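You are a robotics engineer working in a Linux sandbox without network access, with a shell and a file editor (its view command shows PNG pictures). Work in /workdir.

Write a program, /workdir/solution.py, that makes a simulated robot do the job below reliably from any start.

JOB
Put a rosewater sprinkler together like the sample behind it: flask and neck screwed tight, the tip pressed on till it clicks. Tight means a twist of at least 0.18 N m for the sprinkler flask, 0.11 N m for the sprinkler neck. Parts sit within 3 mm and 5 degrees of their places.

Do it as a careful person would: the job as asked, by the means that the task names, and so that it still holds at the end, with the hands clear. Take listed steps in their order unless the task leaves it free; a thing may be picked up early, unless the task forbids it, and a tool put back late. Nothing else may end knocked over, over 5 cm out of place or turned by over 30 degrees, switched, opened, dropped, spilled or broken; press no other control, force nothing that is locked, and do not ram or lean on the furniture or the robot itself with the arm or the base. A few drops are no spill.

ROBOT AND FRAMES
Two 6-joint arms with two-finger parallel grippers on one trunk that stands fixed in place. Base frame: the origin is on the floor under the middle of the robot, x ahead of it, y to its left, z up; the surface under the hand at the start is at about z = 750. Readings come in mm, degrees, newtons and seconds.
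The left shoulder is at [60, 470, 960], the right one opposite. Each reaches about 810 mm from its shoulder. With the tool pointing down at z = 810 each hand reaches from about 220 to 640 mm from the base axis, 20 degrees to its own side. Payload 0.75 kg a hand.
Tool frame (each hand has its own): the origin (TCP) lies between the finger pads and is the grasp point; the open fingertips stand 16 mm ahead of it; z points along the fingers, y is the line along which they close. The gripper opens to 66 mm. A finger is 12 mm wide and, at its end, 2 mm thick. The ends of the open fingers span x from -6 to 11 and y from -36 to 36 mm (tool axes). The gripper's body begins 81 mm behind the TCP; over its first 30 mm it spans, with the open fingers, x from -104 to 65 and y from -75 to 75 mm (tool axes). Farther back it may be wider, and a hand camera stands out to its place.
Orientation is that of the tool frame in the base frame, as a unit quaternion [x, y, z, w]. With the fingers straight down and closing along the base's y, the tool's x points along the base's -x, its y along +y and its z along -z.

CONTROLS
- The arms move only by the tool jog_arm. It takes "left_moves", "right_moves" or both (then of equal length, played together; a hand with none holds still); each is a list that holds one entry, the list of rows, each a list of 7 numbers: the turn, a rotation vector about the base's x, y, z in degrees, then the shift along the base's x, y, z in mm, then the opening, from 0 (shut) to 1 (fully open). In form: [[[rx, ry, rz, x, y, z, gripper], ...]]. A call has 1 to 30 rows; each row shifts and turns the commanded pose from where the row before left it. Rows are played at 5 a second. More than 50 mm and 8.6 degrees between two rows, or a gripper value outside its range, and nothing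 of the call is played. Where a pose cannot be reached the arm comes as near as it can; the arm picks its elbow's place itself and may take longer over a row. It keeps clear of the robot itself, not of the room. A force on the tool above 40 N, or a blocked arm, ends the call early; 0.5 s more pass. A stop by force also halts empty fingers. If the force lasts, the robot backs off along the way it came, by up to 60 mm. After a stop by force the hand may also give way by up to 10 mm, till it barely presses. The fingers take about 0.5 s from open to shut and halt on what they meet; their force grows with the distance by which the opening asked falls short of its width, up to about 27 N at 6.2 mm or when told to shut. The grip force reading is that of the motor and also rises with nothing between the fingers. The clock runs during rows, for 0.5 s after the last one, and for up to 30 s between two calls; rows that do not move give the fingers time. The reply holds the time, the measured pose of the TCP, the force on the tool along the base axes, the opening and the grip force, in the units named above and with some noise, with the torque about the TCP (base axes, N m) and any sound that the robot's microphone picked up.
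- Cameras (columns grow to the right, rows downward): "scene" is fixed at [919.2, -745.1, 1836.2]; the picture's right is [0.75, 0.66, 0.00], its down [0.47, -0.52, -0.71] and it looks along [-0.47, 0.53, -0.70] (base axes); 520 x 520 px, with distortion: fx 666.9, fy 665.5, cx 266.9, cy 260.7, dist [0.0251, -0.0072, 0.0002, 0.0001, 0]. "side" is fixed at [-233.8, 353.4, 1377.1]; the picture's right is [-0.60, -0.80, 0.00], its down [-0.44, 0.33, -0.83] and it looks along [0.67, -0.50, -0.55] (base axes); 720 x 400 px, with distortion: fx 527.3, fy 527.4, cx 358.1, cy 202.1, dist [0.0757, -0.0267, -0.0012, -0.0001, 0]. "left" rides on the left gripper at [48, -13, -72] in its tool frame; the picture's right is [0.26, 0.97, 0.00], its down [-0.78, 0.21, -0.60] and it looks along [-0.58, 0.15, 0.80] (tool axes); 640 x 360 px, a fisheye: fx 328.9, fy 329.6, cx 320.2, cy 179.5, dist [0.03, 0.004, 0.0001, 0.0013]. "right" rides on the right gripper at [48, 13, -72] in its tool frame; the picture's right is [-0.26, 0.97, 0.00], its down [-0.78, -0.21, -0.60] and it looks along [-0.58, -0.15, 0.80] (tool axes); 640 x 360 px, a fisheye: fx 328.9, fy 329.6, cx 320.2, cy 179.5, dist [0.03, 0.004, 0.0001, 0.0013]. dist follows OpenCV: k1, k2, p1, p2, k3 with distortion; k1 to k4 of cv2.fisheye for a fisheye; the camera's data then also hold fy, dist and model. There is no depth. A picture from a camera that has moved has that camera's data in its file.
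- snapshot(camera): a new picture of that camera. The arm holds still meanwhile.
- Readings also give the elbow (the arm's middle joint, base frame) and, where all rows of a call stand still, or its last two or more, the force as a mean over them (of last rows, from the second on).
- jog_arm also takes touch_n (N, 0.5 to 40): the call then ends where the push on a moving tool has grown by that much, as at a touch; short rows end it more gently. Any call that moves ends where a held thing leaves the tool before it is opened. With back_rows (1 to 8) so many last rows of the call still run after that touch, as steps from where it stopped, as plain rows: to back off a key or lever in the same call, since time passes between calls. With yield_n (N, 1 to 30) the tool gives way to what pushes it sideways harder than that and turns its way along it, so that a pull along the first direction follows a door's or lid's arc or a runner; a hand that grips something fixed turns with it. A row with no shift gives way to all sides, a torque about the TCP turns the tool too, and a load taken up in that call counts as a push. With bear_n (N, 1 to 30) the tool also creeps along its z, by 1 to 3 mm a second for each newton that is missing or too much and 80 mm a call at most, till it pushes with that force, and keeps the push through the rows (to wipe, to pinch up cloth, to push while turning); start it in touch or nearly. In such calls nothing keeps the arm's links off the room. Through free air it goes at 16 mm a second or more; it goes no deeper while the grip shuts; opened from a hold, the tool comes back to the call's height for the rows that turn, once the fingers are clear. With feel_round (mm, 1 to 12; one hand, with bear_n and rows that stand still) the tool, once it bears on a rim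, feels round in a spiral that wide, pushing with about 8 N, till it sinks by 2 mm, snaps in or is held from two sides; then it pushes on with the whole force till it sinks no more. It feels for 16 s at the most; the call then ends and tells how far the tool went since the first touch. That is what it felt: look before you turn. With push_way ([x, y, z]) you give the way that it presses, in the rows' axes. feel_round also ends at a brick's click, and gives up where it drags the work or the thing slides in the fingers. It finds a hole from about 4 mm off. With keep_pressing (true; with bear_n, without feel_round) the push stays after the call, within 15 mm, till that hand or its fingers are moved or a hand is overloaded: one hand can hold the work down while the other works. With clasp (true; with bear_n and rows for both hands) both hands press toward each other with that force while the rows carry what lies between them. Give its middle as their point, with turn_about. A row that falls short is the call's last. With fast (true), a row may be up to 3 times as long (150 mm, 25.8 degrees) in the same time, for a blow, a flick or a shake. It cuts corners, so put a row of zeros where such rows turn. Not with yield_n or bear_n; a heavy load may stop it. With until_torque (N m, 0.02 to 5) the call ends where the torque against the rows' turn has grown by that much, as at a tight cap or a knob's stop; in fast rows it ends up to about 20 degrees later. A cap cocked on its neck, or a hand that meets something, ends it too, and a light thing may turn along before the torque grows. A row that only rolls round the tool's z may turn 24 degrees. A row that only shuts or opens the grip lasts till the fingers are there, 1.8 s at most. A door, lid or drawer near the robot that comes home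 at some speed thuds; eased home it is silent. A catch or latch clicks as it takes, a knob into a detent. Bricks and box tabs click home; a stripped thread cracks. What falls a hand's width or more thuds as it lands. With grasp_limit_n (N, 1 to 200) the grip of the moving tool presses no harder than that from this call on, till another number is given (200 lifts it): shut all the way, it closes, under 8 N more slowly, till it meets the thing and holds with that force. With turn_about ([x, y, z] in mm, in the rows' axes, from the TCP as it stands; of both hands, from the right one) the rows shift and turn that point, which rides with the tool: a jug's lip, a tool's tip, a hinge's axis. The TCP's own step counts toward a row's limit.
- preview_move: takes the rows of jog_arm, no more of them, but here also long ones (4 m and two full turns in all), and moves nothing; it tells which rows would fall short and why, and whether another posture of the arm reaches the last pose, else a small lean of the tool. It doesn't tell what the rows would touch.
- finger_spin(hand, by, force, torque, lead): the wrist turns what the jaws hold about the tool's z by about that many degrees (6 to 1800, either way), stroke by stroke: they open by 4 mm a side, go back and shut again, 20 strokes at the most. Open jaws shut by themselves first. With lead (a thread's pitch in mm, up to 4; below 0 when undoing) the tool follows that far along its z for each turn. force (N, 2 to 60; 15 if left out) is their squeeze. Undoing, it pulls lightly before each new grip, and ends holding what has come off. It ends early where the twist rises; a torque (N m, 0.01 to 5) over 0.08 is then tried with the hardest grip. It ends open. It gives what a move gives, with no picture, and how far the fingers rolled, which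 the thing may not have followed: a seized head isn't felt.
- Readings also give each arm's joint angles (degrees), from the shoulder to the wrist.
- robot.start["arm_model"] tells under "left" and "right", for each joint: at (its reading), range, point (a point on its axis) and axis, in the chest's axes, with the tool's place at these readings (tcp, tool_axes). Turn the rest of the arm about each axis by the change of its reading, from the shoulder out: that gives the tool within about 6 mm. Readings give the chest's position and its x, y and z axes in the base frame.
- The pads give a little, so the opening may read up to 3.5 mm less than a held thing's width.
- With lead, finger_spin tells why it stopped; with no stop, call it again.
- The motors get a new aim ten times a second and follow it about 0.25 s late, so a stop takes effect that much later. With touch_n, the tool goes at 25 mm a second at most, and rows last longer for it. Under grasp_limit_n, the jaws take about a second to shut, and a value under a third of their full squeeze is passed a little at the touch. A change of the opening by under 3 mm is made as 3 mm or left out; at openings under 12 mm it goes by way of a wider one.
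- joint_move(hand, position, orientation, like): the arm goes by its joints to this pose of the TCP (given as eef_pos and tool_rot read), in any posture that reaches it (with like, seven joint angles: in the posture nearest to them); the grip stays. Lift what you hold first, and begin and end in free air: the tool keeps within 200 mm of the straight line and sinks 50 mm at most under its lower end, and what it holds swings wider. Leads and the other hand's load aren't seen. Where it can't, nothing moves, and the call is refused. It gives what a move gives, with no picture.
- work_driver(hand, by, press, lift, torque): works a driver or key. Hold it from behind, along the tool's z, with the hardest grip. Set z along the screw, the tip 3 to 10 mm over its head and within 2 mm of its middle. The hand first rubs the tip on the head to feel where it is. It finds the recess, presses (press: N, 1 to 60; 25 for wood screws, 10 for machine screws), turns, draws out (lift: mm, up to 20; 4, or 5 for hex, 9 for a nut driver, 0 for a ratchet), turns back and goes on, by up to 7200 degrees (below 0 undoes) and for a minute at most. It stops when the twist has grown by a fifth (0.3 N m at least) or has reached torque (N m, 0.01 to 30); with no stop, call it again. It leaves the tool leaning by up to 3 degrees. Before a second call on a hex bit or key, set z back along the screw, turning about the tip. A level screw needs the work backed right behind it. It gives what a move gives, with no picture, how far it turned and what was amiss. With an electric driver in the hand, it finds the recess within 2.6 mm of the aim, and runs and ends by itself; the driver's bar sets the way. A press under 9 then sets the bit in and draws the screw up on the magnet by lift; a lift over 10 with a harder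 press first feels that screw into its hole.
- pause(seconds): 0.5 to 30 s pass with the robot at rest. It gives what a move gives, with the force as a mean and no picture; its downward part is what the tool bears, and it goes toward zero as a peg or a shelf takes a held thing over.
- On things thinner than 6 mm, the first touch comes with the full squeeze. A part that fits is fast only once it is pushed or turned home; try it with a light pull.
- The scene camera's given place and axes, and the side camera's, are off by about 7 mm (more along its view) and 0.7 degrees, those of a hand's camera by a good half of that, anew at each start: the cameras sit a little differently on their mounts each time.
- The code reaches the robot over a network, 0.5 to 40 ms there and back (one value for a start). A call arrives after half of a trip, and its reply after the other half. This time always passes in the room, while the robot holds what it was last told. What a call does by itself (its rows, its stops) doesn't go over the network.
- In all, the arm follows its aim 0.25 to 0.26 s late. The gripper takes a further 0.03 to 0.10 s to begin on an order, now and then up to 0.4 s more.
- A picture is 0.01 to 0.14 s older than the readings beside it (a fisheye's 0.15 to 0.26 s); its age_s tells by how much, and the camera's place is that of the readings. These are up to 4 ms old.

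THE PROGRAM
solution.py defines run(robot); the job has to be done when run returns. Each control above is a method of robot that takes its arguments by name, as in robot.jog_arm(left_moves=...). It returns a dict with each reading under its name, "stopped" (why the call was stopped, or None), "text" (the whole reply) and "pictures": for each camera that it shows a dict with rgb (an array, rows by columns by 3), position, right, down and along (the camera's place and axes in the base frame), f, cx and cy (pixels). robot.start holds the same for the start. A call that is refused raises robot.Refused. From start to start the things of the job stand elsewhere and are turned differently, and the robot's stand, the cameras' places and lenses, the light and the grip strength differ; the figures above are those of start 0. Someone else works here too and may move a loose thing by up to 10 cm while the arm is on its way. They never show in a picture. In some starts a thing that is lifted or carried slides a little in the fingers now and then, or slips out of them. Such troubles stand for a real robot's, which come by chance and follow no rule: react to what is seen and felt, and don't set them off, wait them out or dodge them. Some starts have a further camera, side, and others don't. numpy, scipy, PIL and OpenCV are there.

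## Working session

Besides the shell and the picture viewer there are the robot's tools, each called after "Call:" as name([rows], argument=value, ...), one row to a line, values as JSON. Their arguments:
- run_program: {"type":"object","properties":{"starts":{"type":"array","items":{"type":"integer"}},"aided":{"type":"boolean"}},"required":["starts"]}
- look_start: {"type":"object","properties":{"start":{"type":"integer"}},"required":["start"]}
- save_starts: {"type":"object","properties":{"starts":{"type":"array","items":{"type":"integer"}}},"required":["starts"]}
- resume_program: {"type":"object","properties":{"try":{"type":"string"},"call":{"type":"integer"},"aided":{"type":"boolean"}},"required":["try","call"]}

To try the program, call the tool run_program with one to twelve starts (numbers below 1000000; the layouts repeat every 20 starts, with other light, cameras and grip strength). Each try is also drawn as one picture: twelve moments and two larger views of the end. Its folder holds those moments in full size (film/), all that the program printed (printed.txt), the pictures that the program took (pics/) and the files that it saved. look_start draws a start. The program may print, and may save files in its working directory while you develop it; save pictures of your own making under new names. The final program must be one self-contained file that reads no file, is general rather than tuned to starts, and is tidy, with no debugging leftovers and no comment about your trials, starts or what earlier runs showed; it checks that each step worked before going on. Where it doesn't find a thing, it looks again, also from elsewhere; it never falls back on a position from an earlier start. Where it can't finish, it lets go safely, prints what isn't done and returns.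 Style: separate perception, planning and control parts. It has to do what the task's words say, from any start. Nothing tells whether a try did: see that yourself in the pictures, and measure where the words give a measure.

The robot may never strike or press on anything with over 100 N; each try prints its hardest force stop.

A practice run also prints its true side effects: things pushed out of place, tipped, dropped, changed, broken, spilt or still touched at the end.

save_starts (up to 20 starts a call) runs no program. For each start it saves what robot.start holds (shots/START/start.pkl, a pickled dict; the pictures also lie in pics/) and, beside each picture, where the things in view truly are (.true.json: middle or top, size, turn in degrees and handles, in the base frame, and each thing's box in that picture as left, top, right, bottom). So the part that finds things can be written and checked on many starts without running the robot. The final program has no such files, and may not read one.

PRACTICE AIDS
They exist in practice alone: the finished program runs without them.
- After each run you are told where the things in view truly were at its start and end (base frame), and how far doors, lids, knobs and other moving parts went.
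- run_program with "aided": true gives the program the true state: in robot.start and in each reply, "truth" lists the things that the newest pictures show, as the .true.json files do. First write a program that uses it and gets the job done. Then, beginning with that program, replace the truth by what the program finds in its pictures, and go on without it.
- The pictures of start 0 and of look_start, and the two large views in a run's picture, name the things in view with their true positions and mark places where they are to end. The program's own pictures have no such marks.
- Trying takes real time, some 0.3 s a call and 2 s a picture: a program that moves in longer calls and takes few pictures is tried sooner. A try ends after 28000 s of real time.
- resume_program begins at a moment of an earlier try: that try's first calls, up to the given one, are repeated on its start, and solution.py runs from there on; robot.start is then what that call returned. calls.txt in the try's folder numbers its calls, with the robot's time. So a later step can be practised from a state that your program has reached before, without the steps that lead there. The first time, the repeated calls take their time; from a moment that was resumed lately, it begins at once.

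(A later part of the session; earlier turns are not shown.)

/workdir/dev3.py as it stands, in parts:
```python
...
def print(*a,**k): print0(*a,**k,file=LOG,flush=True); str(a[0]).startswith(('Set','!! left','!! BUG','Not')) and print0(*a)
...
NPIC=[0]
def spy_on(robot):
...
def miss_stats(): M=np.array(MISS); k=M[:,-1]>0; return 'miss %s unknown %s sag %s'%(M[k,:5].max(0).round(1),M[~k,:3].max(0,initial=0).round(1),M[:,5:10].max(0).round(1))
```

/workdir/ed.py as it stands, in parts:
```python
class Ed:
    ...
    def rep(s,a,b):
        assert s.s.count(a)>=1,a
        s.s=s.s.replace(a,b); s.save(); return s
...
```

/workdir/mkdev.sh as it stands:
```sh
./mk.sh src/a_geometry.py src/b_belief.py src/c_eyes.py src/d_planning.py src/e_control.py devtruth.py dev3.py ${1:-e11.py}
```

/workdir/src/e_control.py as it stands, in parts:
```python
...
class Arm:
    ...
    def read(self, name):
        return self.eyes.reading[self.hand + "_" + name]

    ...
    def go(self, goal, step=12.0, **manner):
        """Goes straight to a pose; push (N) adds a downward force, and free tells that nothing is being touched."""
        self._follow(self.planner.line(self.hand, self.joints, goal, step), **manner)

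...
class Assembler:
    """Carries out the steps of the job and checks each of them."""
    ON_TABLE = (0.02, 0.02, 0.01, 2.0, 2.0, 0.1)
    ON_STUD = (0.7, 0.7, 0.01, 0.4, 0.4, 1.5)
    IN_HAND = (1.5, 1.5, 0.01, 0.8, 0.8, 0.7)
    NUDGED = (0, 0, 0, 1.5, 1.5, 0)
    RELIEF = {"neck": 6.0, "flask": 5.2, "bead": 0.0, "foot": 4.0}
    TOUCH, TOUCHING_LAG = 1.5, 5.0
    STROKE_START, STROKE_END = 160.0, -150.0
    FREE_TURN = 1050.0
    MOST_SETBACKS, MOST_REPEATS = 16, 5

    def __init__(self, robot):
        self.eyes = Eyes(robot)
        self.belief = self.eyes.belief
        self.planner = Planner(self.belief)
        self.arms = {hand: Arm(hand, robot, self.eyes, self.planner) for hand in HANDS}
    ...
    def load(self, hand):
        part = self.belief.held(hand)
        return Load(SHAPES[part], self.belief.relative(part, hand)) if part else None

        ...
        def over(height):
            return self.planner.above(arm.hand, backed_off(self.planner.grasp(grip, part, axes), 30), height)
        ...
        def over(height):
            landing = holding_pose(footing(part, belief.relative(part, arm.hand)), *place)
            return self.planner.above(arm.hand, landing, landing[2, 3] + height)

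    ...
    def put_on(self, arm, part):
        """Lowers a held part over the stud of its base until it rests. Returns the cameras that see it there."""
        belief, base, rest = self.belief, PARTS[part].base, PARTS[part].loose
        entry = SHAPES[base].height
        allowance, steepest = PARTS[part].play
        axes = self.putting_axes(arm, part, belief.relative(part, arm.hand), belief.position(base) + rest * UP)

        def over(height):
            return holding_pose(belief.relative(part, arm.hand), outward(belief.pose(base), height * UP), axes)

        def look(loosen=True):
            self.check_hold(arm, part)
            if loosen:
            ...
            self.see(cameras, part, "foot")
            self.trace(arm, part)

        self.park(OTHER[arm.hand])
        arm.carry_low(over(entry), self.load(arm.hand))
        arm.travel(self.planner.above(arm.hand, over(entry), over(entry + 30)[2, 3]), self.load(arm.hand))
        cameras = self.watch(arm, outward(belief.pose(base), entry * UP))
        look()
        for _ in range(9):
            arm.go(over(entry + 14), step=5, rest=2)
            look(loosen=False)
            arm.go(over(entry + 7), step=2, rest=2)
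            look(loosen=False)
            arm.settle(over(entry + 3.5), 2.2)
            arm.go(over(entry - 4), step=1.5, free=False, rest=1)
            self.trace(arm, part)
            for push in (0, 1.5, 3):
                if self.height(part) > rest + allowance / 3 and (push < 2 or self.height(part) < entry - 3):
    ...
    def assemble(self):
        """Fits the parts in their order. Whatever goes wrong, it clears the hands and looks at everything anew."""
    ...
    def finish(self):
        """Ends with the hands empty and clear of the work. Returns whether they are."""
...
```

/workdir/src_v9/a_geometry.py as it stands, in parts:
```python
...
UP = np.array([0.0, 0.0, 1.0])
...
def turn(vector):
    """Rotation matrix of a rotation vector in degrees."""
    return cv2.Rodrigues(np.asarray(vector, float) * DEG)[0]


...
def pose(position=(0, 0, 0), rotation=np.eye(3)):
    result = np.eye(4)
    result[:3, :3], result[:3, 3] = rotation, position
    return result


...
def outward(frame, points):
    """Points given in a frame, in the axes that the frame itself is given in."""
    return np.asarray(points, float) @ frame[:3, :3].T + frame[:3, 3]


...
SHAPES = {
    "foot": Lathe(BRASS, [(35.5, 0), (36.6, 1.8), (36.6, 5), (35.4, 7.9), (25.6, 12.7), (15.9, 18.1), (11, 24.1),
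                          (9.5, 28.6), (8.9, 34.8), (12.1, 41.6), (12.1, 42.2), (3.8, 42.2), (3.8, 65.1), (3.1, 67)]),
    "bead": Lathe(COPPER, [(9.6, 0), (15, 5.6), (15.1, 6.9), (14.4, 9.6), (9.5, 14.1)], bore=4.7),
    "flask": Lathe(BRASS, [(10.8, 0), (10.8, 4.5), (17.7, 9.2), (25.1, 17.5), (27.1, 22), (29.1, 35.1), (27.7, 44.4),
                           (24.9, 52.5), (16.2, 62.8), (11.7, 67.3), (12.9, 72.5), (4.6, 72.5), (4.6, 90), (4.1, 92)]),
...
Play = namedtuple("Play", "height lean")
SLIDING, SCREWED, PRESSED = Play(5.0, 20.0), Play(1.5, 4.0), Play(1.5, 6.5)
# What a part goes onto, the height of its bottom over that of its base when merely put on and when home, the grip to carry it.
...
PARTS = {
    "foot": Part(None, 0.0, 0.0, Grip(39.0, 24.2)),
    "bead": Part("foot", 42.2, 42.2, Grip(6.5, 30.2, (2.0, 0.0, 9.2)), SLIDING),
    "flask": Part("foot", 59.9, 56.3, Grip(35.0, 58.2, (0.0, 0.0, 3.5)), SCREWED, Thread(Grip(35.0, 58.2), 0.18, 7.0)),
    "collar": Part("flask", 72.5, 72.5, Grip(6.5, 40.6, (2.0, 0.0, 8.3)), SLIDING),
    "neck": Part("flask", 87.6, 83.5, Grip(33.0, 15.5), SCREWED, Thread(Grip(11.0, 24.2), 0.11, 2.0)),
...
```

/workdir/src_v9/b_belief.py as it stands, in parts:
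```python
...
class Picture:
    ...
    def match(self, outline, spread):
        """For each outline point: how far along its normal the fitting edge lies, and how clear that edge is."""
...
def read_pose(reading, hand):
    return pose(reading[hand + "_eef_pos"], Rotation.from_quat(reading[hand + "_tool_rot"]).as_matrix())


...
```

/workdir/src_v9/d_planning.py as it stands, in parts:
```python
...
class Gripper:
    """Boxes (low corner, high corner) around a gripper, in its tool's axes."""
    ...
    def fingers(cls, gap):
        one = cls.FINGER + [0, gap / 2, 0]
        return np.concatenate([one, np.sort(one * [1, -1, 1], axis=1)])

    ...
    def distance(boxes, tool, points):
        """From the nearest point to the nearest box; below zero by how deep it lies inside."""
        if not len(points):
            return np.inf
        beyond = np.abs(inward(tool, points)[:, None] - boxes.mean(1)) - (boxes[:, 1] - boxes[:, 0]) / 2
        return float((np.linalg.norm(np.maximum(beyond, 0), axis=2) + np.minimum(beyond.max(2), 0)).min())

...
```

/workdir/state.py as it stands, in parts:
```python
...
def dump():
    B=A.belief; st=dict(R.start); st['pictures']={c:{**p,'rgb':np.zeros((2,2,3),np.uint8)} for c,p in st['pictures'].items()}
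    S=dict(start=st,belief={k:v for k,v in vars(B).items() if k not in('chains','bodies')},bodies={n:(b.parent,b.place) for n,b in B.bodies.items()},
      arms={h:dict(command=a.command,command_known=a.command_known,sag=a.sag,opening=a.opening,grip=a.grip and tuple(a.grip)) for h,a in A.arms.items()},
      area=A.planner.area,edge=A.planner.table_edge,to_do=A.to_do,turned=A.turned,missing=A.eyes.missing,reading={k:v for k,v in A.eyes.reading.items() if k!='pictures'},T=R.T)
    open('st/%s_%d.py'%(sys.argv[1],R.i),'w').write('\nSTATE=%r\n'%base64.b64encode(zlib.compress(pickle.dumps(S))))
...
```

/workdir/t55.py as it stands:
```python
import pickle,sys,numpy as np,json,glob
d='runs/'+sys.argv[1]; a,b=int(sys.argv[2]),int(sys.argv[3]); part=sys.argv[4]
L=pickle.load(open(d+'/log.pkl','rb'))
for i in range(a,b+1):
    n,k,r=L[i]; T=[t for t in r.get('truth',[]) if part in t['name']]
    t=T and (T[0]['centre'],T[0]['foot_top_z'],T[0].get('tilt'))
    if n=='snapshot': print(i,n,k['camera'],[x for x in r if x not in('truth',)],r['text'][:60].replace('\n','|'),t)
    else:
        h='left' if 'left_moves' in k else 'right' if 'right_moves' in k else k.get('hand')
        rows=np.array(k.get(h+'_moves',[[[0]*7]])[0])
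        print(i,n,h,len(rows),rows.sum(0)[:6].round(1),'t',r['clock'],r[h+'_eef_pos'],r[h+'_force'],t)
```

```bash
cd /workdir && cat > t56.py <<'E'
import sys,re,glob,numpy as np
from collections import Counter
exec(open('src/a_geometry.py').read())
print({p:(SHAPES[PARTS[p].base].height,PARTS[p].loose,SHAPES[p].bore,SHAPES[p].socket) for p in list(PARTS)[1:]})
for d in sorted(glob.glob('runs/0[5-7]*_start*')):
    if d[5:8] in('073',): continue
    try: L=open(d+'/dev.txt').read().split('\n')
    except: continue
    sec=None; out={}
    prev=''
    for l in L:
        if l.startswith('=='): sec=l.split()[1]
        m=re.match(r'     (\w+) #(\d+) rel \[([^\]]*)\]',l)
        if m and sec=='put_on' and 'FITTED' not in l:
            h=float(m[3].split()[2])-SHAPES[PARTS[m[1]].base].height
            if not prev.startswith('  look'): out.setdefault(m[1],[]).append('%.1f'%h)
            elif out.get(m[1]) and out[m[1]][-1][-1]!='|': out[m[1]].append('L%.1f|'%(float(m[3].split()[2])-PARTS[m[1]].loose))
        if 'head pan' not in l: prev=l
    if out and d[5:]!='070_start8': print(d[5:],' ; '.join(k[0]+' '+' '.join(v) for k,v in out.items()))
E
python t56.py | cut -c1-250
```

```text
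{'bead': (np.float64(67.0), 42.2, 4.7, None), 'flask': (np.float64(67.0), 59.9, None, None), 'collar': (np.float64(92.0), 72.5, 5.7, None), 'neck': (np.float64(92.0), 87.6, None, None), 'tip': (np.float64(99.1), 96.5, None, 4.1)}
056_start1 b 0.1 0.3 -0.7 L24.0| -0.6 -1.6 -6.5 -25.5 L0.3|
056_start2 b -5.4 -23.3 L1.9|
056_start3 b 0.2 -1.9 -7.1 -24.5 L0.3| ; f -3.8 -7.2 L-0.0| ; c -2.3 -2.5 -4.9 -21.2 L-2.3| ; n -0.1 -3.9 -4.0 L0.2| ; t -1.1 -1.6 -4.0 L-1.4|
056_start4 b -0.3 -5.3 -23.4 L0.8|
056_start5 b -5.3 -23.0 -23.2 L1.4| ; f -1.4 -2.5 -2.9 L7.0| -0.5 -0.5 -0.4 L7.5| -1.2 -1.2 -4.9 -7.9 L0.1| ; c -4.7 -20.3 L-1.0| ; n -3.7 -3.7 -3.8 -3.9 L0.4| ; t -3.1 L-0.6|
056_start6 b -4.5 -24.4 L0.7| ; f -4.0 -7.1 L0.1| ; c -4.6 -20.6 L-1.0| ; n -3.7 -3.8 -3.8 -3.9 L0.1|
060_start11 b -2.6 -6.0 -24.7 L0.5| ; f -5.3 -6.5 -6.7 L0.1| ; c -4.2 -20.5 L-1.0| ; n -4.4 L-0.0| ; t -1.1 -1.4 -4.1 L-1.5|
060_start15 b -4.0 -24.4 L0.3|
060_start17 b -3.9 -24.5 L0.3| ; f -3.7 -3.7 -6.6 -6.8 L0.2| ; c -3.9 -19.4 L-0.2| ; n -4.0 L0.5| ; t -0.9 -1.1 -3.1 L-0.3|
060_start19 b -3.7 -24.2 L0.4| ; f -4.1 -6.9 L0.1| ; c -2.5 -5.3 -19.8 L-0.4| ; n -3.9 L0.1| ; t -0.5 -1.8 -3.8 L-0.8|
060_start3 b -0.5 -0.6 -5.4 -24.8 L0.0| ; f 0.7 -0.1 -5.5 -6.7 L0.3| ; c -3.0 -18.5 L1.1| ; n -3.6 -3.3 -3.6 -3.7 L0.2| ; t -1.1 -1.7 -2.5 L-0.1|
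060_start5 b -3.1 -23.9 L0.5| ; f -4.8 -5.2 -6.6 -6.7 L0.3| ; c -3.5 -19.7 L0.2| ; n -3.5 -3.4 -3.5 -3.6 L0.6| ; t -2.2 L0.4|
060_start6 b -2.7 -4.0 -24.5 L0.6| ; f -3.7 -7.1 L0.2| ; c -3.1 -20.0 L-0.4| ; n -3.9 -3.9 -4.0 L0.2| ; t -1.8 -2.9 L0.1|
060_start8 b -3.3 -23.9 L1.2| ; f -3.2 -7.1 L0.7| ; c -3.8 -18.8 L1.5| ; n -2.2 -3.9 L0.3|
070_start14 b -3.7 -24.0 L1.2| ; f -3.5 -4.7 -7.5 L-0.1| ; c -3.2 -18.5 L1.3| ; n -0.1 0.0 0.1 L4.8| -2.8 -3.2 -4.0 L0.2| ; t -2.5 L0.4|
070_start15 b -3.8 -23.6 L1.2| ; f -4.5 -6.9 L0.3| ; c -0.8 -0.8 -1.2 L18.4| -0.5 -0.5 -0.7 L19.0| -3.6 -20.0 L-0.4| ; n 0.2 0.3 0.2 L4.5| -0.2 0.0 -0.2 L4.5| -4.6 L0.1| ; t -3.4 L-1.0|
070_start17 b -4.0 -24.0 L0.4| ; f -5.5 -6.2 -6.5 -6.5 L0.2| ; c -3.1 -18.6 L1.0| ; n -4.2 L0.4| ; t -2.5 L0.6|
070_start5 b -4.0 -23.8 L0.4| ; f -3.8 -6.6 L0.5| ; c -1.5 -2.2 -5.2 -19.5 L-0.0| ; n -3.7 -3.7 -3.7 -3.7 L0.3| ; t -1.1 -2.2 L0.4|
070_start70 b -3.8 -22.8 -23.0 -23.1 L1.5| ; f -4.0 -6.1 -6.2 -6.3 L0.4| ; c -3.3 -19.0 L-0.2| ; n 0.5 0.5 0.5 L4.9| -3.7 -3.8 -3.8 -3.8 L0.4| ; t -1.3 -2.9 L-0.4|
070_start71 b -3.2 -24.1 L0.7| ; f -4.6 -7.0 L-0.1| ; c -4.0 -18.7 L0.7| ; n -4.3 L0.1| ; t -0.5 -1.6 -2.1 L0.6|
```

```bash
cd /workdir && grep -n "does not go" runs/070_start8/dev.txt; awk '/does not go/{f=1} f' runs/070_start8/dev.txt | grep -v 'head pan' | cut -c1-200 | sed -n 1,24p; python t55.py 070_start8 268 290 flask | cut -c1-200; awk '/put_on left flask #262/{f=1} f' runs/073_start8/dev.txt | grep -v 'head pan' | cut -c1-200 | sed -n 1,16p
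```

```text
196:Setback: the flask does not go onto the foot.
Setback: the flask does not go onto the foot.
== withdraw #270
== set_down left flask #274
  look 113 #276 l flas:0.32 samp:0.18 long:0.49 tip:0.33 fing:0.63  hold [20.21  0.4  27.74] [-30.01  -0.21]
     flask #278 rel [106.67  63.14  -0.75] tilt 0.7 z 783.5 roll -4.4 lag 0.8 F [-4.2, 3.2, 4.8] Tz 0.02 gap 54.2 SET DOWN T y49 t0 z750 fy71
== survey #284
  look 114 #286 l smal:0.51 coll:0.38 samp:0.26 foot:0.30 fing:0.72 
  look 115 #288 l smal:0.51 coll:0.33 flas:0.47 samp:0.28 foot:0.33 long:0.49 fing:0.71 
  look 116 #292 r smal:0.54 foot:0.32 long:0.41 neck:0.44 tip:0.40 fing:0.65 
  look 117 #294 r smal:0.41 flas:0.46 samp:0.31 foot:0.39 long:0.41 bead:0.52 tip:0.30 fing:0.61 
  look 118 #299 r smal:0.42 flas:0.45 samp:0.21 foot:0.29 long:0.51 neck:0.49 tip:0.32 fing:0.68 
  look 119 #302 r smal:0.49 coll:0.23 foot:0.33 long:0.46 neck:0.43 bead:0.52 tip:0.46 fing:0.65 
  look 120 #306 l smal:0.51 coll:0.41 flas:0.45 samp:0.28 foot:0.41 fing:0.63 
  look 121 #309 l smal:0.60 coll:0.46 flas:0.44 samp:0.25 foot:0.27 long:0.37 neck:0.41 bead:0.55 tip:0.41 fing:0.57 
  look 122 #314 r smal:0.49 flas:0.45 samp:0.25 foot:0.49 fing:0.59 
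   MOVED #315 flask [518.0, -6.0, 796.0] [597.0, -56.0, 780.0] 8.0 86 hand [-36. -50. 108.]
  look 123 #316 r smal:0.55 coll:0.20 flas:0.00 samp:0.28 long:0.58 neck:0.46 fing:0.66 
  look 124 #318 r smal:0.54 flas:0.00 long:0.59 neck:0.47 tip:0.42 fing:0.67 
!! examine flask False T [599.0, -57.0, 780.0] 82 3pics #318
  look 125 #320 r smal:0.48 samp:0.23 flas:0.02 fing:0.61 
  look 126 #322 r smal:0.54 coll:0.25 samp:0.26 long:0.60 neck:0.47 flas:0.00 fing:0.67 
  look 127 #324 r smal:0.52 long:0.57 neck:0.44 tip:0.44 flas:0.00 fing:0.65 
!! examine flask False T [599.0, -57.0, 780.0] 82 3pics #324
  look 128 #326 r smal:0.48 samp:0.24 foot:0.57 flas:0.00 fing:0.65 
268 jog_arm left 8 [-2.7 -1.8 -0.1  4.2 -6.8 48. ] t 443.8 [411.3, -68.0, 863.1] [0.3, -0.7, -7.3] ([412.0, -69.0, 874.0], [827.0, 921.0], 1)
269 snapshot left ['stopped', 'text', 'taken'] taken ([412.0, -69.0, 874.0], [827.0, 921.0], 1)
270 snapshot right ['stopped', 'text', 'taken'] taken ([412.0, -69.0, 875.0], [828.0, 922.0], 2)
271 jog_arm right 2 [ 0.3 -0.1 -0.1  0.4  0.5  2.5] t 446.6 [237.4, -136.4, 908.9] [-0.6, -0.6, -2.2] ([412.0, -69.0, 876.0], [829.0, 923.0], 2)
272 jog_arm right 4 [0. 0. 0. 0. 0. 0.] t 448.1 [237.9, -136.3, 909.3] [0.8, 1.1, -0.9] ([412.0, -70.0, 877.0], [830.0, 924.0], 2)
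273 jog_arm right 30 [ -14.4   16.5    7.    35.5 -133.5  134.5] t 454.7 [273.0, -267.5, 1040.9] [0.4, 0.5, -5.0] ([413.0, -70.0, 880.0], [833.0, 928.0], 2)
274 jog_arm right 12 [  1.2   8.    8.8 -21.5 -38.8  42.9] t 457.7 [252.5, -306.2, 1086.3] [0.3, 1.4, -1.7] ([413.0, -70.0, 882.0], [835.0, 929.0], 2)
275 jog_arm left 12 [  1.5   1.3  10.9 105.5  66.8 -60.6] t 460.7 [520.1, -4.8, 831.9] [0.7, -0.3, 0.5] ([518.0, -3.0, 845.0], [797.0, 893.0], 3)
276 snapshot left ['stopped', 'text', 'taken'] taken ([518.0, -3.0, 845.0], [797.0, 893.0], 3)
277 jog_arm left 7 [  1.5   0.5   0.3   3.9  -4.8 -33.9] t 464.2 [520.2, -6.2, 792.0] [-8.6, 8.8, 0.5] ([518.0, -5.0, 805.0], [759.0, 851.0], 1)
278 jog_arm left 6 [  0.8   0.9   0.1  -2.7   2.9 -18.7] t 466.0 [520.4, -6.8, 782.7] [-4.2, 3.2, 4.8] ([519.0, -6.0, 796.0], [750.0, 842.0], 0)
279 jog_arm left 2 [-1.1 -0.8  0.1  4.4 -3.1 16.2] t 466.9 [520.3, -6.9, 782.8] [-4.7, 2.1, -1.9] ([519.0, -6.0, 796.0], [750.0, 842.0], 0)
280 jog_arm left 4 [0. 0. 0. 0. 0. 0.] t 468.5 [521.3, -6.9, 784.2] [-4.3, 5.8, -1.1] ([518.0, -6.0, 796.0], [750.0, 842.0], 0)
281 jog_arm left 3 [-0.7 -0.7  0.4  2.8 -1.9 25.2] t 469.6 [522.8, -7.6, 797.0] [3.0, -2.8, -4.5] ([518.0, -6.0, 796.0], [750.0, 842.0], 0)
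282 jog_arm left 9 [-0.  -0.   0.4 -1.3  2.6 76.4] t 471.9 [523.3, -8.5, 872.4] [0.2, -1.4, -4.5] ([518.0, -6.0, 796.0], [750.0, 842.0], 0)
283 jog_arm left 30 [  15.8   16.6    4.1 -182.   218.1  167.1] t 478.6 [347.4, 202.9, 1065.3] [5.5, -5.3, 2.9] ([518.0, -6.0, 796.0], [750.0, 842.0], 0)
284 jog_arm left 14 [  5.9   6.6   1.6 -97.9  97.9  17.7] t 481.9 [249.6, 301.0, 1088.1] [4.3, -3.6, 2.4] ([518.0, -6.0, 796.0], [750.0, 842.0], 0)
285 jog_arm left 20 [   0.4    2.    26.    61.4 -121.3  -43.8] t 486.6 [308.4, 185.1, 1041.7] [-4.5, 5.8, -2.8] ([518.0, -6.0, 796.0], [750.0, 842.0], 0)
286 snapshot left ['stopped', 'text', 'taken'] taken ([518.0, -6.0, 796.0], [750.0, 842.0], 0)
287 jog_arm left 16 [  -3.5   -9.9   -9.2  -21.3 -116.3  -17. ] t 490.6 [287.2, 68.7, 1024.1] [-3.1, 6.6, -1.7] ([518.0, -6.0, 796.0], [750.0, 842.0], 0)
288 snapshot left ['stopped', 'text', 'taken'] taken ([518.0, -6.0, 796.0], [750.0, 842.0], 0)
289 jog_arm left 30 [  5.5   8.2 -17.2 -40.6 237.6  56.9] t 497.5 [249.7, 301.2, 1084.9] [4.3, -4.4, 1.7] ([518.0, -6.0, 796.0], [750.0, 842.0], 0)
290 jog_arm left 2 [0. 0. 0. 0. 0. 0.] t 498.4 [249.5, 301.4, 1084.7] [4.3, -4.0, 3.3] ([518.0, -6.0, 796.0], [750.0, 842.0], 0)
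== put_on left flask #262
  look 94 #269 l flas:0.24 foot:0.48 bead:0.66 fing:0.69  hold [14.56  0.75 32.01] [-21.56  -1.2 ]
  look 95 #269 r flas:0.46 samp:0.17 foot:0.36 long:0.40 bead:0.42 tip:0.26 fing:0.66 
     flask #269 rel [-1.89  2.02 93.96] tilt 0.8 z 879.1 roll -4.8 lag -0.0 F [7.6, -11.0, -3.6] Tz -0.03 gap 55.5 T y37 t2 z843 fy71
  look 96 #272 l flas:0.22 foot:0.44 bead:0.65 fing:0.68  hold [14.57  0.78 31.97] [-21.55  -1.24]
  look 97 #272 r flas:0.46 samp:0.22 foot:0.33 long:0.38 bead:0.38 tip:0.28 fing:0.66 
     flask #272 rel [ 0.88 -1.18 84.95] tilt 0.4 z 870.1 roll -5.1 lag -0.0 F [1.6, -2.2, 1.0] Tz -0.02 gap 55.5 T y37 t1 z834 fy71
  look 98 #275 l flas:0.22 foot:0.43 bead:0.64 fing:0.68  hold [14.59  0.79 31.97] [-21.58  -1.25]
  look 99 #275 r flas:0.50 samp:0.18 foot:0.36 long:0.42 neck:0.37 bead:0.43 tip:0.30 fing:0.69 
     flask #275 rel [ 0.81 -1.23 77.17] tilt 0.6 z 862.3 roll -5.0 lag 0.1 F [1.4, -1.8, 1.1] Tz -0.01 gap 55.5 T y37 t1 z826 fy71
     flask #277 rel [ 0.1   1.18 61.87] tilt 0.2 z 847.0 roll -5.0 lag -0.1 F [-2.9, 4.5, 0.2] Tz 0.0 gap 55.4 T y37 t1 z812 fy71
     flask #278 rel [ 0.36  0.21 59.77] tilt 0.1 z 844.9 roll -5.0 lag -0.1 F [0.0, 2.2, -0.3] Tz 0.0 gap 54.9 T y40 t1 z810 fy71
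  look 100 #280 l flas:0.26 foot:0.41 bead:0.61 fing:0.68  hold [14.83  0.81 31.61] [-20.65  -1.02]
  look 101 #280 r flas:0.47 foot:0.37 long:0.39 neck:0.41 bead:0.44 tip:0.29 fing:0.68 
     flask #280 rel [ 0.29 -0.51 60.57] tilt 1.2 z 845.5 roll -5.0 lag -0.1 F [0.0, 2.2, -0.3] Tz 0.0 gap 54.9 T y40 t1 z810 fy71
== screw flask left #280
```

```bash
cd /workdir && cat > t57.py <<'E'
import pickle,sys,numpy as np
exec(''.join(open('src/'+f).read() for f in 'a_geometry.py b_belief.py c_eyes.py d_planning.py'.split()))
np.set_printoptions(precision=1,suppress=True,linewidth=160)
L=pickle.load(open('runs/070_start8/log.pkl','rb'))
n,k,r=L[315]; prev=[x for x in L[:315] if x[0]!='snapshot'][-1][2]
T=read_pose(prev,'right'); F=outward(pose([518,-6,750]),SHAPES['flask'].skin)
print(n,list(k),T[:3,3],r['text'][-200:])
for row in k['right_moves'][0]:
    T=pose(T[:3,3]+row[3:6],turn(np.array(row[:3]))@T[:3,:3])
    print(T[:3,3],T[:3,2],'body %.0f fingers %.0f'%(Gripper.distance(Gripper.BODY,T,F),Gripper.distance(Gripper.fingers(66),T,F)))
print(r['right_eef_pos'],r['right_force'],r['left_eef_pos'],r['right_elbow'])
for i in range(310,319): print(i,L[i][0],[ (t['centre'],t['tilt']) for t in L[i][2].get('truth',[]) if 'flask' in t['name']],L[i][2].get('clock'))
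E
OMP_NUM_THREADS=1 python t57.py
```

```text
jog_arm ['right_moves'] [ 522.8 -110.9  950.7] ight_elbow: [234.1, -294.0, 1140.1]
right joints allow a turn about the tool's z of: [180.0, -170.0]
chest position: [-0.1, -0.1, 959.9]
chest axes: [[1.0, 0.0, 0.0], [0.0, 1.0, 0.0], [0.0, 0.0, 1.0]]
[ 518.2 -108.1  958.3] [ 0.1  0.2 -1. ] body 214 fingers 136
[ 516.8 -105.1  955.9] [ 0.1  0.2 -1. ] body 211 fingers 132
[ 515.3 -102.1  953.5] [ 0.1  0.2 -1. ] body 208 fingers 128
[513.8 -99.2 951.2] [ 0.1  0.2 -1. ] body 205 fingers 124
[512.2 -96.2 948.8] [ 0.1  0.2 -1. ] body 202 fingers 120
[510.5 -93.3 946.5] [ 0.1  0.2 -1. ] body 199 fingers 116
[508.8 -90.4 944.2] [ 0.1  0.2 -1. ] body 196 fingers 112
[507.1 -87.6 941.9] [ 0.1  0.2 -1. ] body 193 fingers 109
[505.3 -84.7 939.7] [ 0.1  0.2 -1. ] body 191 fingers 105
[503.4 -81.9 937.4] [ 0.1  0.2 -1. ] body 188 fingers 102
[501.5 -79.1 935.2] [ 0.1  0.2 -1. ] body 185 fingers 99
[499.5 -76.4 933. ] [ 0.1  0.2 -1. ] body 182 fingers 96
[497.5 -73.6 930.9] [ 0.2  0.2 -1. ] body 179 fingers 93
[495.4 -70.9 928.7] [ 0.2  0.2 -1. ] body 176 fingers 90
[493.3 -68.2 926.6] [ 0.2  0.2 -1. ] body 173 fingers 88
[491.1 -65.5 924.5] [ 0.2  0.2 -1. ] body 171 fingers 86
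[488.9 -62.8 922.4] [ 0.2  0.2 -1. ] body 168 fingers 84
[486.6 -60.1 920.4] [ 0.2  0.2 -1. ] body 166 fingers 82
[484.2 -57.5 918.3] [ 0.2  0.2 -1. ] body 164 fingers 80
[481.8 -54.9 916.3] [ 0.2  0.2 -1. ] body 162 fingers 79
[481.8 -54.9 916.3] [ 0.2  0.2 -1. ] body 162 fingers 79
[481.8 -54.9 916.3] [ 0.2  0.2 -1. ] body 162 fingers 79
[482.5, -56.1, 903.5] [10.8, 10.9, -0.1] [247.4, 299.3, 1084.7] [234.1, -294.0, 1140.1]
310 jog_arm [([518.0, -6.0, 796.0], 0)] 561.9
311 jog_arm [([518.0, -6.0, 796.0], 0)] 562.8
312 jog_arm [([518.0, -6.0, 796.0], 0)] 569.9
313 jog_arm [([518.0, -6.0, 796.0], 0)] 573.8
314 snapshot [([518.0, -6.0, 796.0], 0)] None
315 jog_arm [([597.0, -56.0, 780.0], 86)] 579.1
316 snapshot [([599.0, -57.0, 781.0], 81)] None
317 jog_arm [([599.0, -57.0, 780.0], 82)] 583.6
318 snapshot [([599.0, -57.0, 780.0], 82)] None
```

```bash
cd /workdir && awk '/does not go/{f=1} f' runs/070_start8/dev.txt | grep -v 'head pan' | grep -v '^  look' | cut -c1-200 | sed -n 6,60p; ls runs/070_start8/film
```

```text
   MOVED #315 flask [518.0, -6.0, 796.0] [597.0, -56.0, 780.0] 8.0 86 hand [-36. -50. 108.]
!! examine flask False T [599.0, -57.0, 780.0] 82 3pics #318
!! examine flask False T [599.0, -57.0, 780.0] 82 3pics #324
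!! examine flask False T [599.0, -57.0, 780.0] 82 3pics #330
!! examine flask False T [599.0, -57.0, 780.0] 82 3pics #336
Setback: the flask is not found.
== withdraw #336
== survey #342
!! examine flask ([601.0, -57.0, 780.0], 82, None) T [599.0, -57.0, 780.0] 82 2pics #374
== stand_up flask #374
== take flask #374
Setback: no grip for the flask is in reach.
== withdraw #374
== survey #380
!! examine flask ([601.0, -57.0, 780.0], 82, None) T [599.0, -57.0, 780.0] 82 2pics #412
== stand_up flask #412
== take flask #412
Setback: no grip for the flask is in reach.
== withdraw #412
== survey #418
!! examine flask ([601.0, -57.0, 780.0], 81, None) T [599.0, -57.0, 780.0] 82 2pics #450
== stand_up flask #450
== take flask #450
Setback: no grip for the flask is in reach.
== withdraw #450
== survey #456
!! examine flask ([601.0, -57.0, 780.0], 81, None) T [599.0, -57.0, 780.0] 82 2pics #488
== stand_up flask #488
== take flask #488
Setback: no grip for the flask is in reach.
== withdraw #488
== survey #494
!! examine flask ([601.0, -57.0, 780.0], 82, None) T [599.0, -57.0, 780.0] 82 2pics #526
== stand_up flask #526
== take flask #526
Setback: no grip for the flask is in reach.
== withdraw #526
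!! left: ['flask', 'collar', 'neck', 'tip'] 862s miss [0.6 1.7 1.1 0.6 1. ] unknown [0. 0. 0.] sag [0.8 2.  1.7 0.5 0.7]
00_0s.png
01_41s.png
02_102s.png
03_144s.png
04_205s.png
05_318s.png
06_437s.png
07_686s.png
08_817s.png
09_958s.png
10_1194s.png
11_1336s.png
```

View /workdir/runs/070_start8/film.png

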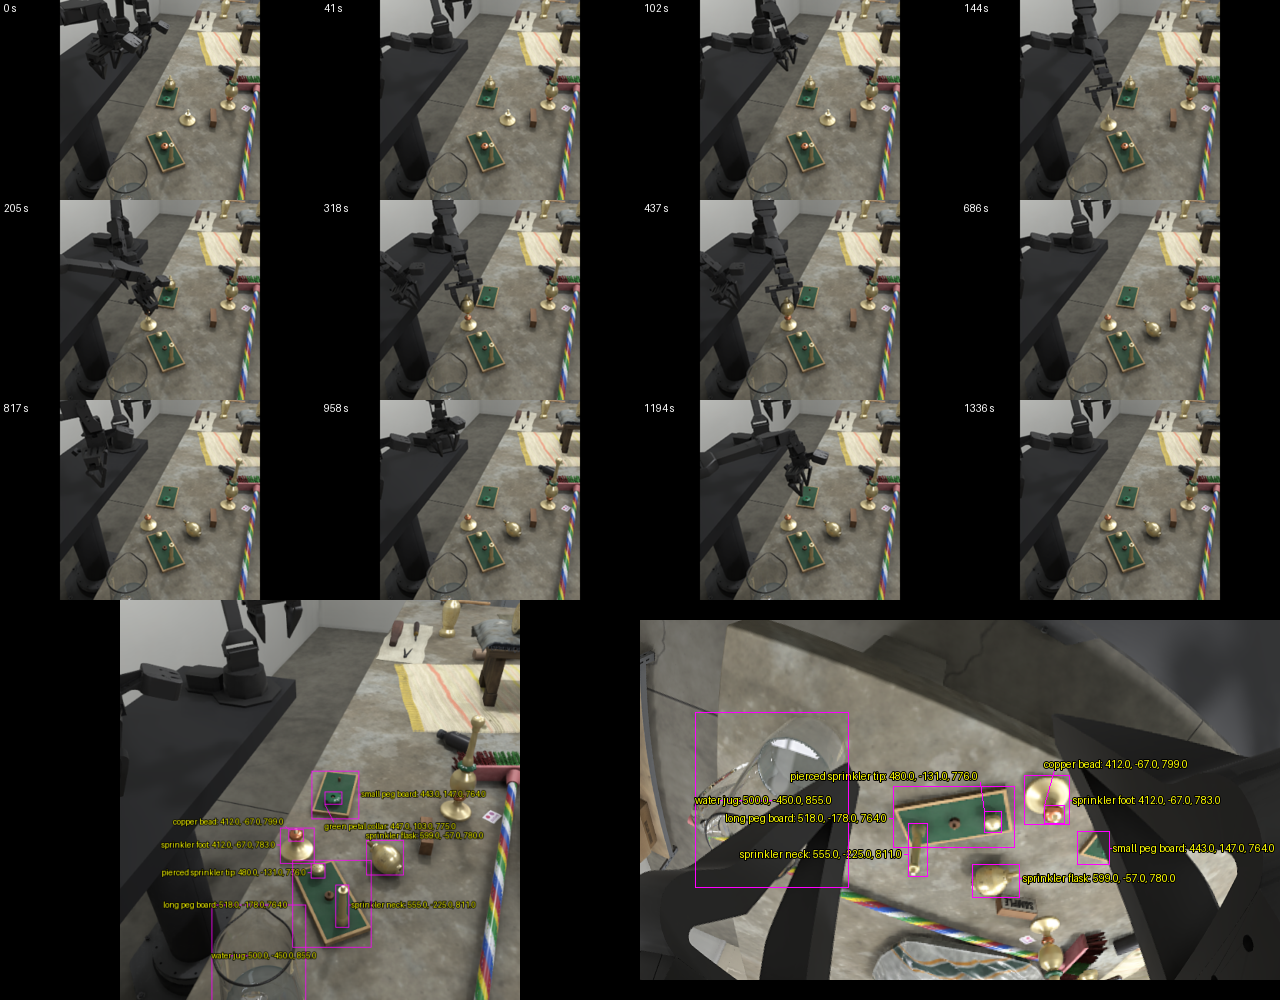

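```bash
cd /workdir && python - <<'E'
from ed import Ed
e=Ed('src/e_control.py')
e.rep('''    STROKE_START, STROKE_END''','''    SPIRAL = [0.55 * k ** 0.5 * turn(UP * 137.5 * k)[:, 0] for k in range(16)]
    STROKE_START, STROKE_END''')
e.rep('''        """Lowers a held part over the stud of its base until it rests. Returns the cameras that see it there."""
        belief, base, rest = self.belief, PARTS[part].base, PARTS[part].loose
        entry = SHAPES[base].height
''','''        """Lowers a held part over the stud of its base until it rests, aiming a little aside after each miss.

        Returns the cameras that see it there.
        """
        belief, base, rest = self.belief, PARTS[part].base, PARTS[part].loose
        entry, aside = SHAPES[base].height, self.SPIRAL[0]
''')
e.rep("outward(belief.pose(base), height * UP), axes)\n\n        def look","outward(belief.pose(base), aside + height * UP), axes)\n\n        def look")
e.rep('''        for _ in range(9):
            arm.go(over(entry + 14)''','''        for aside in self.SPIRAL:
            arm.go(over(entry + 14)''')
e=Ed('src/a_geometry.py')
e.rep("Play(1.5, 4.0)","Play(2.0, 4.0)")
E
cat > e32.py <<'E'
def run(robot):
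    """full run in which the aim at the flask's and neck's studs is off by a hidden amount"""
    R=spy_on(robot); A=R.A=Assembler(R); t=time.time(); B=A.belief; rng=np.random.default_rng(int(abs(robot.start['left_eef_pos'][0])*10))
    put0=Assembler.put_on; S=Assembler.SPIRAL
    def put_on(self,arm,part):
        off=(part in('flask','neck'))*1.6*turn(UP*rng.uniform(0,360))[:,0]; self.SPIRAL=[s+off for s in S]; n=NPIC[0]
        try: return put0(self,arm,part)
        finally: print('!! rounds',part,(NPIC[0]-n)/8)
    Assembler.put_on=put_on
    try: A.assemble(); A.finish(); print('!! left:',A.to_do,'%.0fs'%(time.time()-t),miss_stats())
    except Exception: print('!!',traceback.format_exc())
    finally: pickle.dump(R.log,open('log.pkl','wb'))
SLID_TAG='!! '
E
./mkdev.sh e32.py
```

```text
(no output)
```

Call:
run_program(starts=[8,15,2,12,16], aided=true)

```text
start 8: the program ran to its end; ended at 1062 s after 457 calls; force stops 0; side effects: none; picture: runs/074_start8/film.png
truly, at the start (base frame, mm): sprinkler foot middle [569.0, 9.0, 783.0], turned 86.0 degrees; copper bead middle [518.0, -178.0, 777.0], turned 128.0 degrees; green petal collar middle [447.0, 102.0, 775.0], turned 95.0 degrees; sprinkler flask middle [440.0, 192.0, 808.0], turned 95.0 degrees; sprinkler neck middle [555.0, -225.0, 811.0], turned 128.0 degrees; pierced sprinkler tip middle [480.0, -131.0, 776.0], turned 128.0 degrees; small peg board middle [443.0, 147.0, 764.0], turned -85.0 degrees; long peg board middle [518.0, -178.0, 764.0], turned -52.0 degrees; water jug middle [500.0, -450.0, 855.0], turned -70.0 degrees; sample sign middle [676.0, 41.0, 769.0], turned -82.0 degrees; sample sprinkler middle [736.0, 165.0, 879.0], turned 76.0 degrees
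truly, at the end (base frame, mm): sprinkler foot middle [412.0, -70.0, 783.0], turned 71.0 degrees; copper bead middle [413.0, -70.0, 799.0], turned -156.0 degrees; green petal collar middle [447.0, 103.0, 775.0], turned 95.0 degrees; sprinkler flask middle [181.0, 11.0, 74.0], turned -166.0 degrees; sprinkler neck middle [555.0, -225.0, 811.0], turned 128.0 degrees; pierced sprinkler tip middle [480.0, -131.0, 776.0], turned 128.0 degrees; water jug middle [500.0, -450.0, 855.0], turned -70.0 degrees; small peg board middle [443.0, 148.0, 764.0], turned -85.0 degrees; long peg board middle [518.0, -178.0, 764.0], turned -52.0 degrees
Setback: the left hand has no proper grip on the flask.
Setback: the left arm was stopped: stopped in row 11 (left hand): the held thing left the tool; the commanded pose is now the measured one.
Setback: the flask is not found.
Setback: the flask is not found.
Setback: the flask is not found.
Setback: the flask is not found.
Setback: the flask is not found.
!! left: ['flask', 'collar', 'neck', 'tip'] 772s miss [0.6 1.5 1.2 0.9 0.8] unknown [0.1 1.2 0. ] sag [0.9 1.7 2.1 0.9 0.9]

start 15: the program ran to its end; ended at 1527 s after 787 calls; force stops 0; side effects: none; picture: runs/074_start15/film.png
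truly, at the start (base frame, mm): sprinkler foot middle [445.0, 125.0, 783.0], turned 104.0 degrees; copper bead middle [400.0, -35.0, 777.0], turned 109.0 degrees; green petal collar middle [371.0, 241.0, 775.0], turned 100.0 degrees; sprinkler flask middle [355.0, 330.0, 808.0], turned 100.0 degrees; sprinkler neck middle [420.0, -92.0, 811.0], turned 109.0 degrees; pierced sprinkler tip middle [381.0, 21.0, 776.0], turned 109.0 degrees; long peg board middle [400.0, -35.0, 764.0], turned -71.0 degrees; water jug middle [400.0, -300.0, 855.0], turned -70.0 degrees; small peg board middle [363.0, 286.0, 764.0], turned -80.0 degrees; sample sign middle [533.0, 271.0, 769.0], turned -72.0 degrees; sample sprinkler middle [630.0, 226.0, 879.0], turned 110.0 degrees
truly, at the end (base frame, mm): sprinkler foot middle [324.0, 119.0, 783.0], turned 119.0 degrees; copper bead middle [324.0, 119.0, 799.0], turned 106.0 degrees; green petal collar middle [324.0, 119.0, 883.0], turned 79.0 degrees; sprinkler flask middle [324.0, 119.0, 852.0], turned -166.0 degrees; sprinkler neck middle [324.0, 119.0, 938.0], turned 95.0 degrees; pierced sprinkler tip middle [324.0, 119.0, 993.0], turned 111.0 degrees; water jug middle [400.0, -300.0, 855.0], turned -70.0 degrees; small peg board middle [361.0, 286.0, 764.0], turned -79.0 degrees; sample sign middle [533.0, 271.0, 769.0], turned -72.0 degrees; long peg board middle [398.0, -33.0, 764.0], turned -71.0 degrees
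Setback: the left hand has no proper grip on the foot.
Setback: the left hand has no proper grip on the flask.
Setback: the flask is not where it was.
!! left: [] 1206s miss [0.6 1.6 2.1 1.1 1.2] unknown [0. 0. 0.] sag [0.6 1.4 3.2 0.8 1.7]

start 2: the program ran to its end; ended at 2098 s after 1150 calls; force stops 0; side effects: none; picture: runs/074_start2/film.png
truly, at the start (base frame, mm): sprinkler foot middle [459.0, 79.0, 783.0], turned 96.0 degrees; copper bead middle [368.0, -118.0, 777.0], turned 116.0 degrees; green petal collar middle [406.0, 200.0, 775.0], turned 77.0 degrees; sprinkler flask middle [427.0, 287.0, 808.0], turned 77.0 degrees; sprinkler neck middle [395.0, -172.0, 811.0], turned 116.0 degrees; pierced sprinkler tip middle [341.0, -64.0, 776.0], turned 116.0 degrees; long peg board middle [368.0, -118.0, 764.0], turned -64.0 degrees; water jug middle [400.0, -350.0, 855.0], turned -70.0 degrees; small peg board middle [417.0, 244.0, 764.0], turned -103.0 degrees; sample sprinkler middle [592.0, 290.0, 879.0], turned 84.0 degrees; sample sign middle [534.0, 130.0, 769.0], turned -80.0 degrees
truly, at the end (base frame, mm): sprinkler foot middle [331.0, 61.0, 783.0], turned 104.0 degrees; copper bead middle [330.0, 61.0, 799.0], turned -171.0 degrees; green petal collar middle [330.0, 60.0, 883.0], turned 9.0 degrees; sprinkler flask middle [331.0, 61.0, 852.0], turned -93.0 degrees; sprinkler neck middle [331.0, 61.0, 938.0], turned -164.0 degrees; pierced sprinkler tip middle [331.0, 61.0, 993.0], turned 124.0 degrees; water jug middle [400.0, -350.0, 855.0], turned -70.0 degrees; small peg board middle [418.0, 251.0, 764.0], turned -104.0 degrees; long peg board middle [368.0, -118.0, 764.0], turned -64.0 degrees;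 sample sprinkler middle [592.0, 290.0, 879.0], turned 84.0 degrees
Setback: the left arm was stopped: stopped in row 10 (left hand): the held thing left the tool; the commanded pose is now the measured one.
Setback: the flask does not go onto the foot.
Setback: the left arm was stopped: stopped in row 7 (left hand): the held thing left the tool; the commanded pose is now the measured one.
!! left: [] 1742s miss [17.5  8.2 12.6  2.   7.1] unknown [0.2 1.1 1. ] sag [0.6 2.3 1.5 1.3 1.3]

start 12: the program ran to its end; ended at 907 s after 606 calls; force stops 0; side effects: none; picture: runs/074_start12/film.png
truly, at the start (base frame, mm): sprinkler foot middle [447.0, 109.0, 783.0], turned 72.0 degrees; copper bead middle [399.0, -76.0, 777.0], turned 102.0 degrees; green petal collar middle [331.0, 132.0, 775.0], turned 93.0 degrees; sprinkler flask middle [326.0, 222.0, 808.0], turned 93.0 degrees; sprinkler neck middle [411.0, -135.0, 811.0], turned 102.0 degrees; pierced sprinkler tip middle [386.0, -18.0, 776.0], turned 102.0 degrees; long peg board middle [399.0, -76.0, 764.0], turned -78.0 degrees; water jug middle [400.0, -300.0, 855.0], turned -70.0 degrees; small peg board middle [328.0, 177.0, 764.0], turned -87.0 degrees; sample sign middle [472.0, 297.0, 769.0], turned -65.0 degrees; sample sprinkler middle [636.0, 330.0, 879.0], turned 123.0 degrees
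truly, at the end (base frame, mm): sprinkler foot middle [442.0, 115.0, 783.0], turned 51.0 degrees; copper bead middle [441.0, 115.0, 799.0], turned 96.0 degrees; green petal collar middle [441.0, 114.0, 883.0], turned 49.0 degrees; sprinkler flask middle [442.0, 115.0, 852.0], turned 12.0 degrees; sprinkler neck middle [442.0, 115.0, 938.0], turned 95.0 degrees; pierced sprinkler tip middle [442.0, 115.0, 993.0], turned 115.0 degrees; water jug middle [400.0, -300.0, 855.0], turned -70.0 degrees; small peg board middle [327.0, 178.0, 764.0], turned -86.0 degrees; sample sign middle [472.0, 297.0, 769.0], turned -65.0 degrees; long peg board middle [397.0, -75.0, 764.0], turned -78.0 degrees
!! left: [] 755s miss [0.3 1.4 1.2 1.  0.8] unknown [0. 0. 0.] sag [0.5 1.7 1.3 0.9 0.8]

start 16: the program ran to its end; ended at 1011 s after 649 calls; force stops 0; side effects: none; picture: runs/074_start16/film.png
truly, at the start (base frame, mm): sprinkler foot middle [458.0, 61.0, 783.0], turned 88.0 degrees; copper bead middle [395.0, -84.0, 777.0], turned 88.0 degrees; green petal collar middle [448.0, 202.0, 775.0], turned 101.0 degrees; sprinkler flask middle [431.0, 291.0, 808.0], turned 101.0 degrees; sprinkler neck middle [393.0, -144.0, 811.0], turned 88.0 degrees; pierced sprinkler tip middle [397.0, -24.0, 776.0], turned 88.0 degrees; small peg board middle [439.0, 246.0, 764.0], turned -79.0 degrees; long peg board middle [395.0, -84.0, 764.0], turned -92.0 degrees; sample sprinkler middle [619.0, 196.0, 879.0], turned 102.0 degrees; water jug middle [400.0, -350.0, 855.0], turned -70.0 degrees; sample sign middle [549.0, 85.0, 769.0], turned -102.0 degrees
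truly, at the end (base frame, mm): sprinkler foot middle [312.0, 73.0, 783.0], turned 22.0 degrees; copper bead middle [313.0, 73.0, 799.0], turned -151.0 degrees; green petal collar middle [311.0, 72.0, 883.0], turned 108.0 degrees; sprinkler flask middle [312.0, 73.0, 852.0], turned 76.0 degrees; sprinkler neck middle [312.0, 73.0, 938.0], turned -132.0 degrees; pierced sprinkler tip middle [312.0, 73.0, 993.0], turned 87.0 degrees; water jug middle [400.0, -350.0, 855.0], turned -70.0 degrees; small peg board middle [438.0, 247.0, 764.0], turned -78.0 degrees; long peg board middle [395.0, -84.0, 764.0], turned -92.0 degrees
!! left: [] 858s miss [0.8 1.5 1.5 0.9 1.2] unknown [0. 0. 0.] sag [0.8 1.9 1.5 0.6 0.7]
```

```bash
cd /workdir; for s in 8 15 2 12 16; do echo "--- $s"; grep -E '^(!! |Set|   MOVED)' runs/074_start$s/dev.txt | grep -v "tip .* 993" | cut -c1-170 | head -24; done
```

```text
--- 8
!! rounds bead 1.0
!! rounds flask 6.25
Setback: the left hand has no proper grip on the flask.
   MOVED #242 flask [505.0, 2.0, 797.0] [512.0, -1.0, 796.0] 0.0 0 hand [  6.  -5. -13.]
!! examine flask ([514.0, -0.0, 796.0], 0, None) T [512.0, -1.0, 796.0] 0 3pics #277
!! slid flask [ 7.7 -0.1 13.7] 2deg #293
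!! rounds flask 0.0
Setback: the left arm was stopped: stopped in row 11 (left hand): the held thing left the tool; the commanded pose is now the measured one.
Setback: the flask is not found.
Setback: the flask is not found.
Setback: the flask is not found.
!! examine flask False T [181.0, 11.0, 74.0] 93 0pics #422
Setback: the flask is not found.
Setback: the flask is not found.
!! left: ['flask', 'collar', 'neck', 'tip'] 772s miss [0.6 1.5 1.2 0.9 0.8] unknown [0.1 1.2 0. ] sag [0.9 1.7 2.1 0.9 0.9]
--- 15
Setback: the left hand has no proper grip on the foot.
!! rounds bead 2.0
Setback: the left hand has no proper grip on the flask.
!! slid flask [ 3.8 -0.3  3.8] 0deg #155
!! examine flask ([443.0, 122.0, 796.0], 0, None) T [448.0, 121.0, 796.0] 0 4pics #211
   MOVED #213 flask [448.0, 121.0, 796.0] [477.0, 77.0, 776.0] -74.0 107 hand [-2. -7. 80.]
Setback: the flask is not where it was.
!! examine flask ([473.0, 80.0, 776.0], 108, None) T [476.0, 78.0, 776.0] 108 3pics #254
   MOVED #279 flask [430.0, 149.0, 788.0] [429.0, 120.0, 777.0] 276.0 96 hand [ -4.   9. -11.]
!! examine flask ([424.0, 124.0, 778.0], 92, None) T [428.0, 121.0, 778.0] 93 4pics #292
!! rounds flask 4.0
!! rounds collar 1.0
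!! rounds neck 4.0
!! rounds tip 1.0
!! left: [] 1206s miss [0.6 1.6 2.1 1.1 1.2] unknown [0. 0. 0.] sag [0.6 1.4 3.2 0.8 1.7]
--- 2
!! rounds bead 1.0
!! rounds flask 0.0
Setback: the left arm was stopped: stopped in row 10 (left hand): the held thing left the tool; the commanded pose is now the measured one.
!! slid flask [ 5.1  0.2 12.6] 12deg #126
   MOVED #128 flask [326.0, 285.0, 851.0] [329.0, 284.0, 859.0] -1.0 2 hand [ 1.  6. 45.]
   MOVED #129 flask [329.0, 284.0, 859.0] [367.0, 285.0, 784.0] 0.0 68 hand [-1.  6. 40.]
!! examine flask ([373.0, 286.0, 784.0], 67, None) T [367.0, 285.0, 784.0] 68 4pics #167
!! slid flask [-5.   0.1 14. ] 9deg #183
!! rounds flask 16.25
Setback: the flask does not go onto the foot.
   MOVED #467 flask [438.0, 44.0, 795.0] [436.0, -13.0, 776.0] -4.0 108 hand [11. 28. 11.]
!! examine flask ([443.0, -11.0, 776.0], 108, None) T [436.0, -13.0, 776.0] 108 3pics #505
   MOVED #531 flask [437.0, 94.0, 795.0] [454.0, 137.0, 775.0] -13.0 108 hand [-3. -6. -8.]
!! examine flask ([460.0, 139.0, 776.0], 108, None) T [454.0, 137.0, 775.0] 108 4pics #547
!! rounds flask 1.0
   MOVED #757 small board [416.0, 245.0, 764.0] [418.0, 250.0, 764.0] 0.0 0 hand [ -41. -110.  158.]
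!! rounds collar 0.0
Setback: the left arm was stopped: stopped in row 7 (left hand): the held thing left the tool; the commanded pose is now the measured one.
!! examine collar ([400.0, 151.0, 756.0], 0, None) T [394.0, 148.0, 755.0] 0 4pics #797
!! rounds collar 3.0
!! rounds neck 1.0
!! rounds tip 1.0
!! left: [] 1742s miss [17.5  8.2 12.6  2.   7.1] unknown [0.2 1.1 1. ] sag [0.6 2.3 1.5 1.3 1.3]
--- 12
!! rounds bead 2.0
!! rounds flask 4.0
!! rounds collar 1.0
!! rounds neck 4.0
!! rounds tip 1.0
!! left: [] 755s miss [0.3 1.4 1.2 1.  0.8] unknown [0. 0. 0.] sag [0.5 1.7 1.3 0.9 0.8]
--- 16
!! rounds bead 1.0
!! rounds flask 4.0
!! rounds collar 1.0
!! rounds neck 6.0
!! rounds tip 1.0
!! left: [] 858s miss [0.8 1.5 1.5 0.9 1.2] unknown [0. 0. 0.] sag [0.8 1.9 1.5 0.6 0.7]
```

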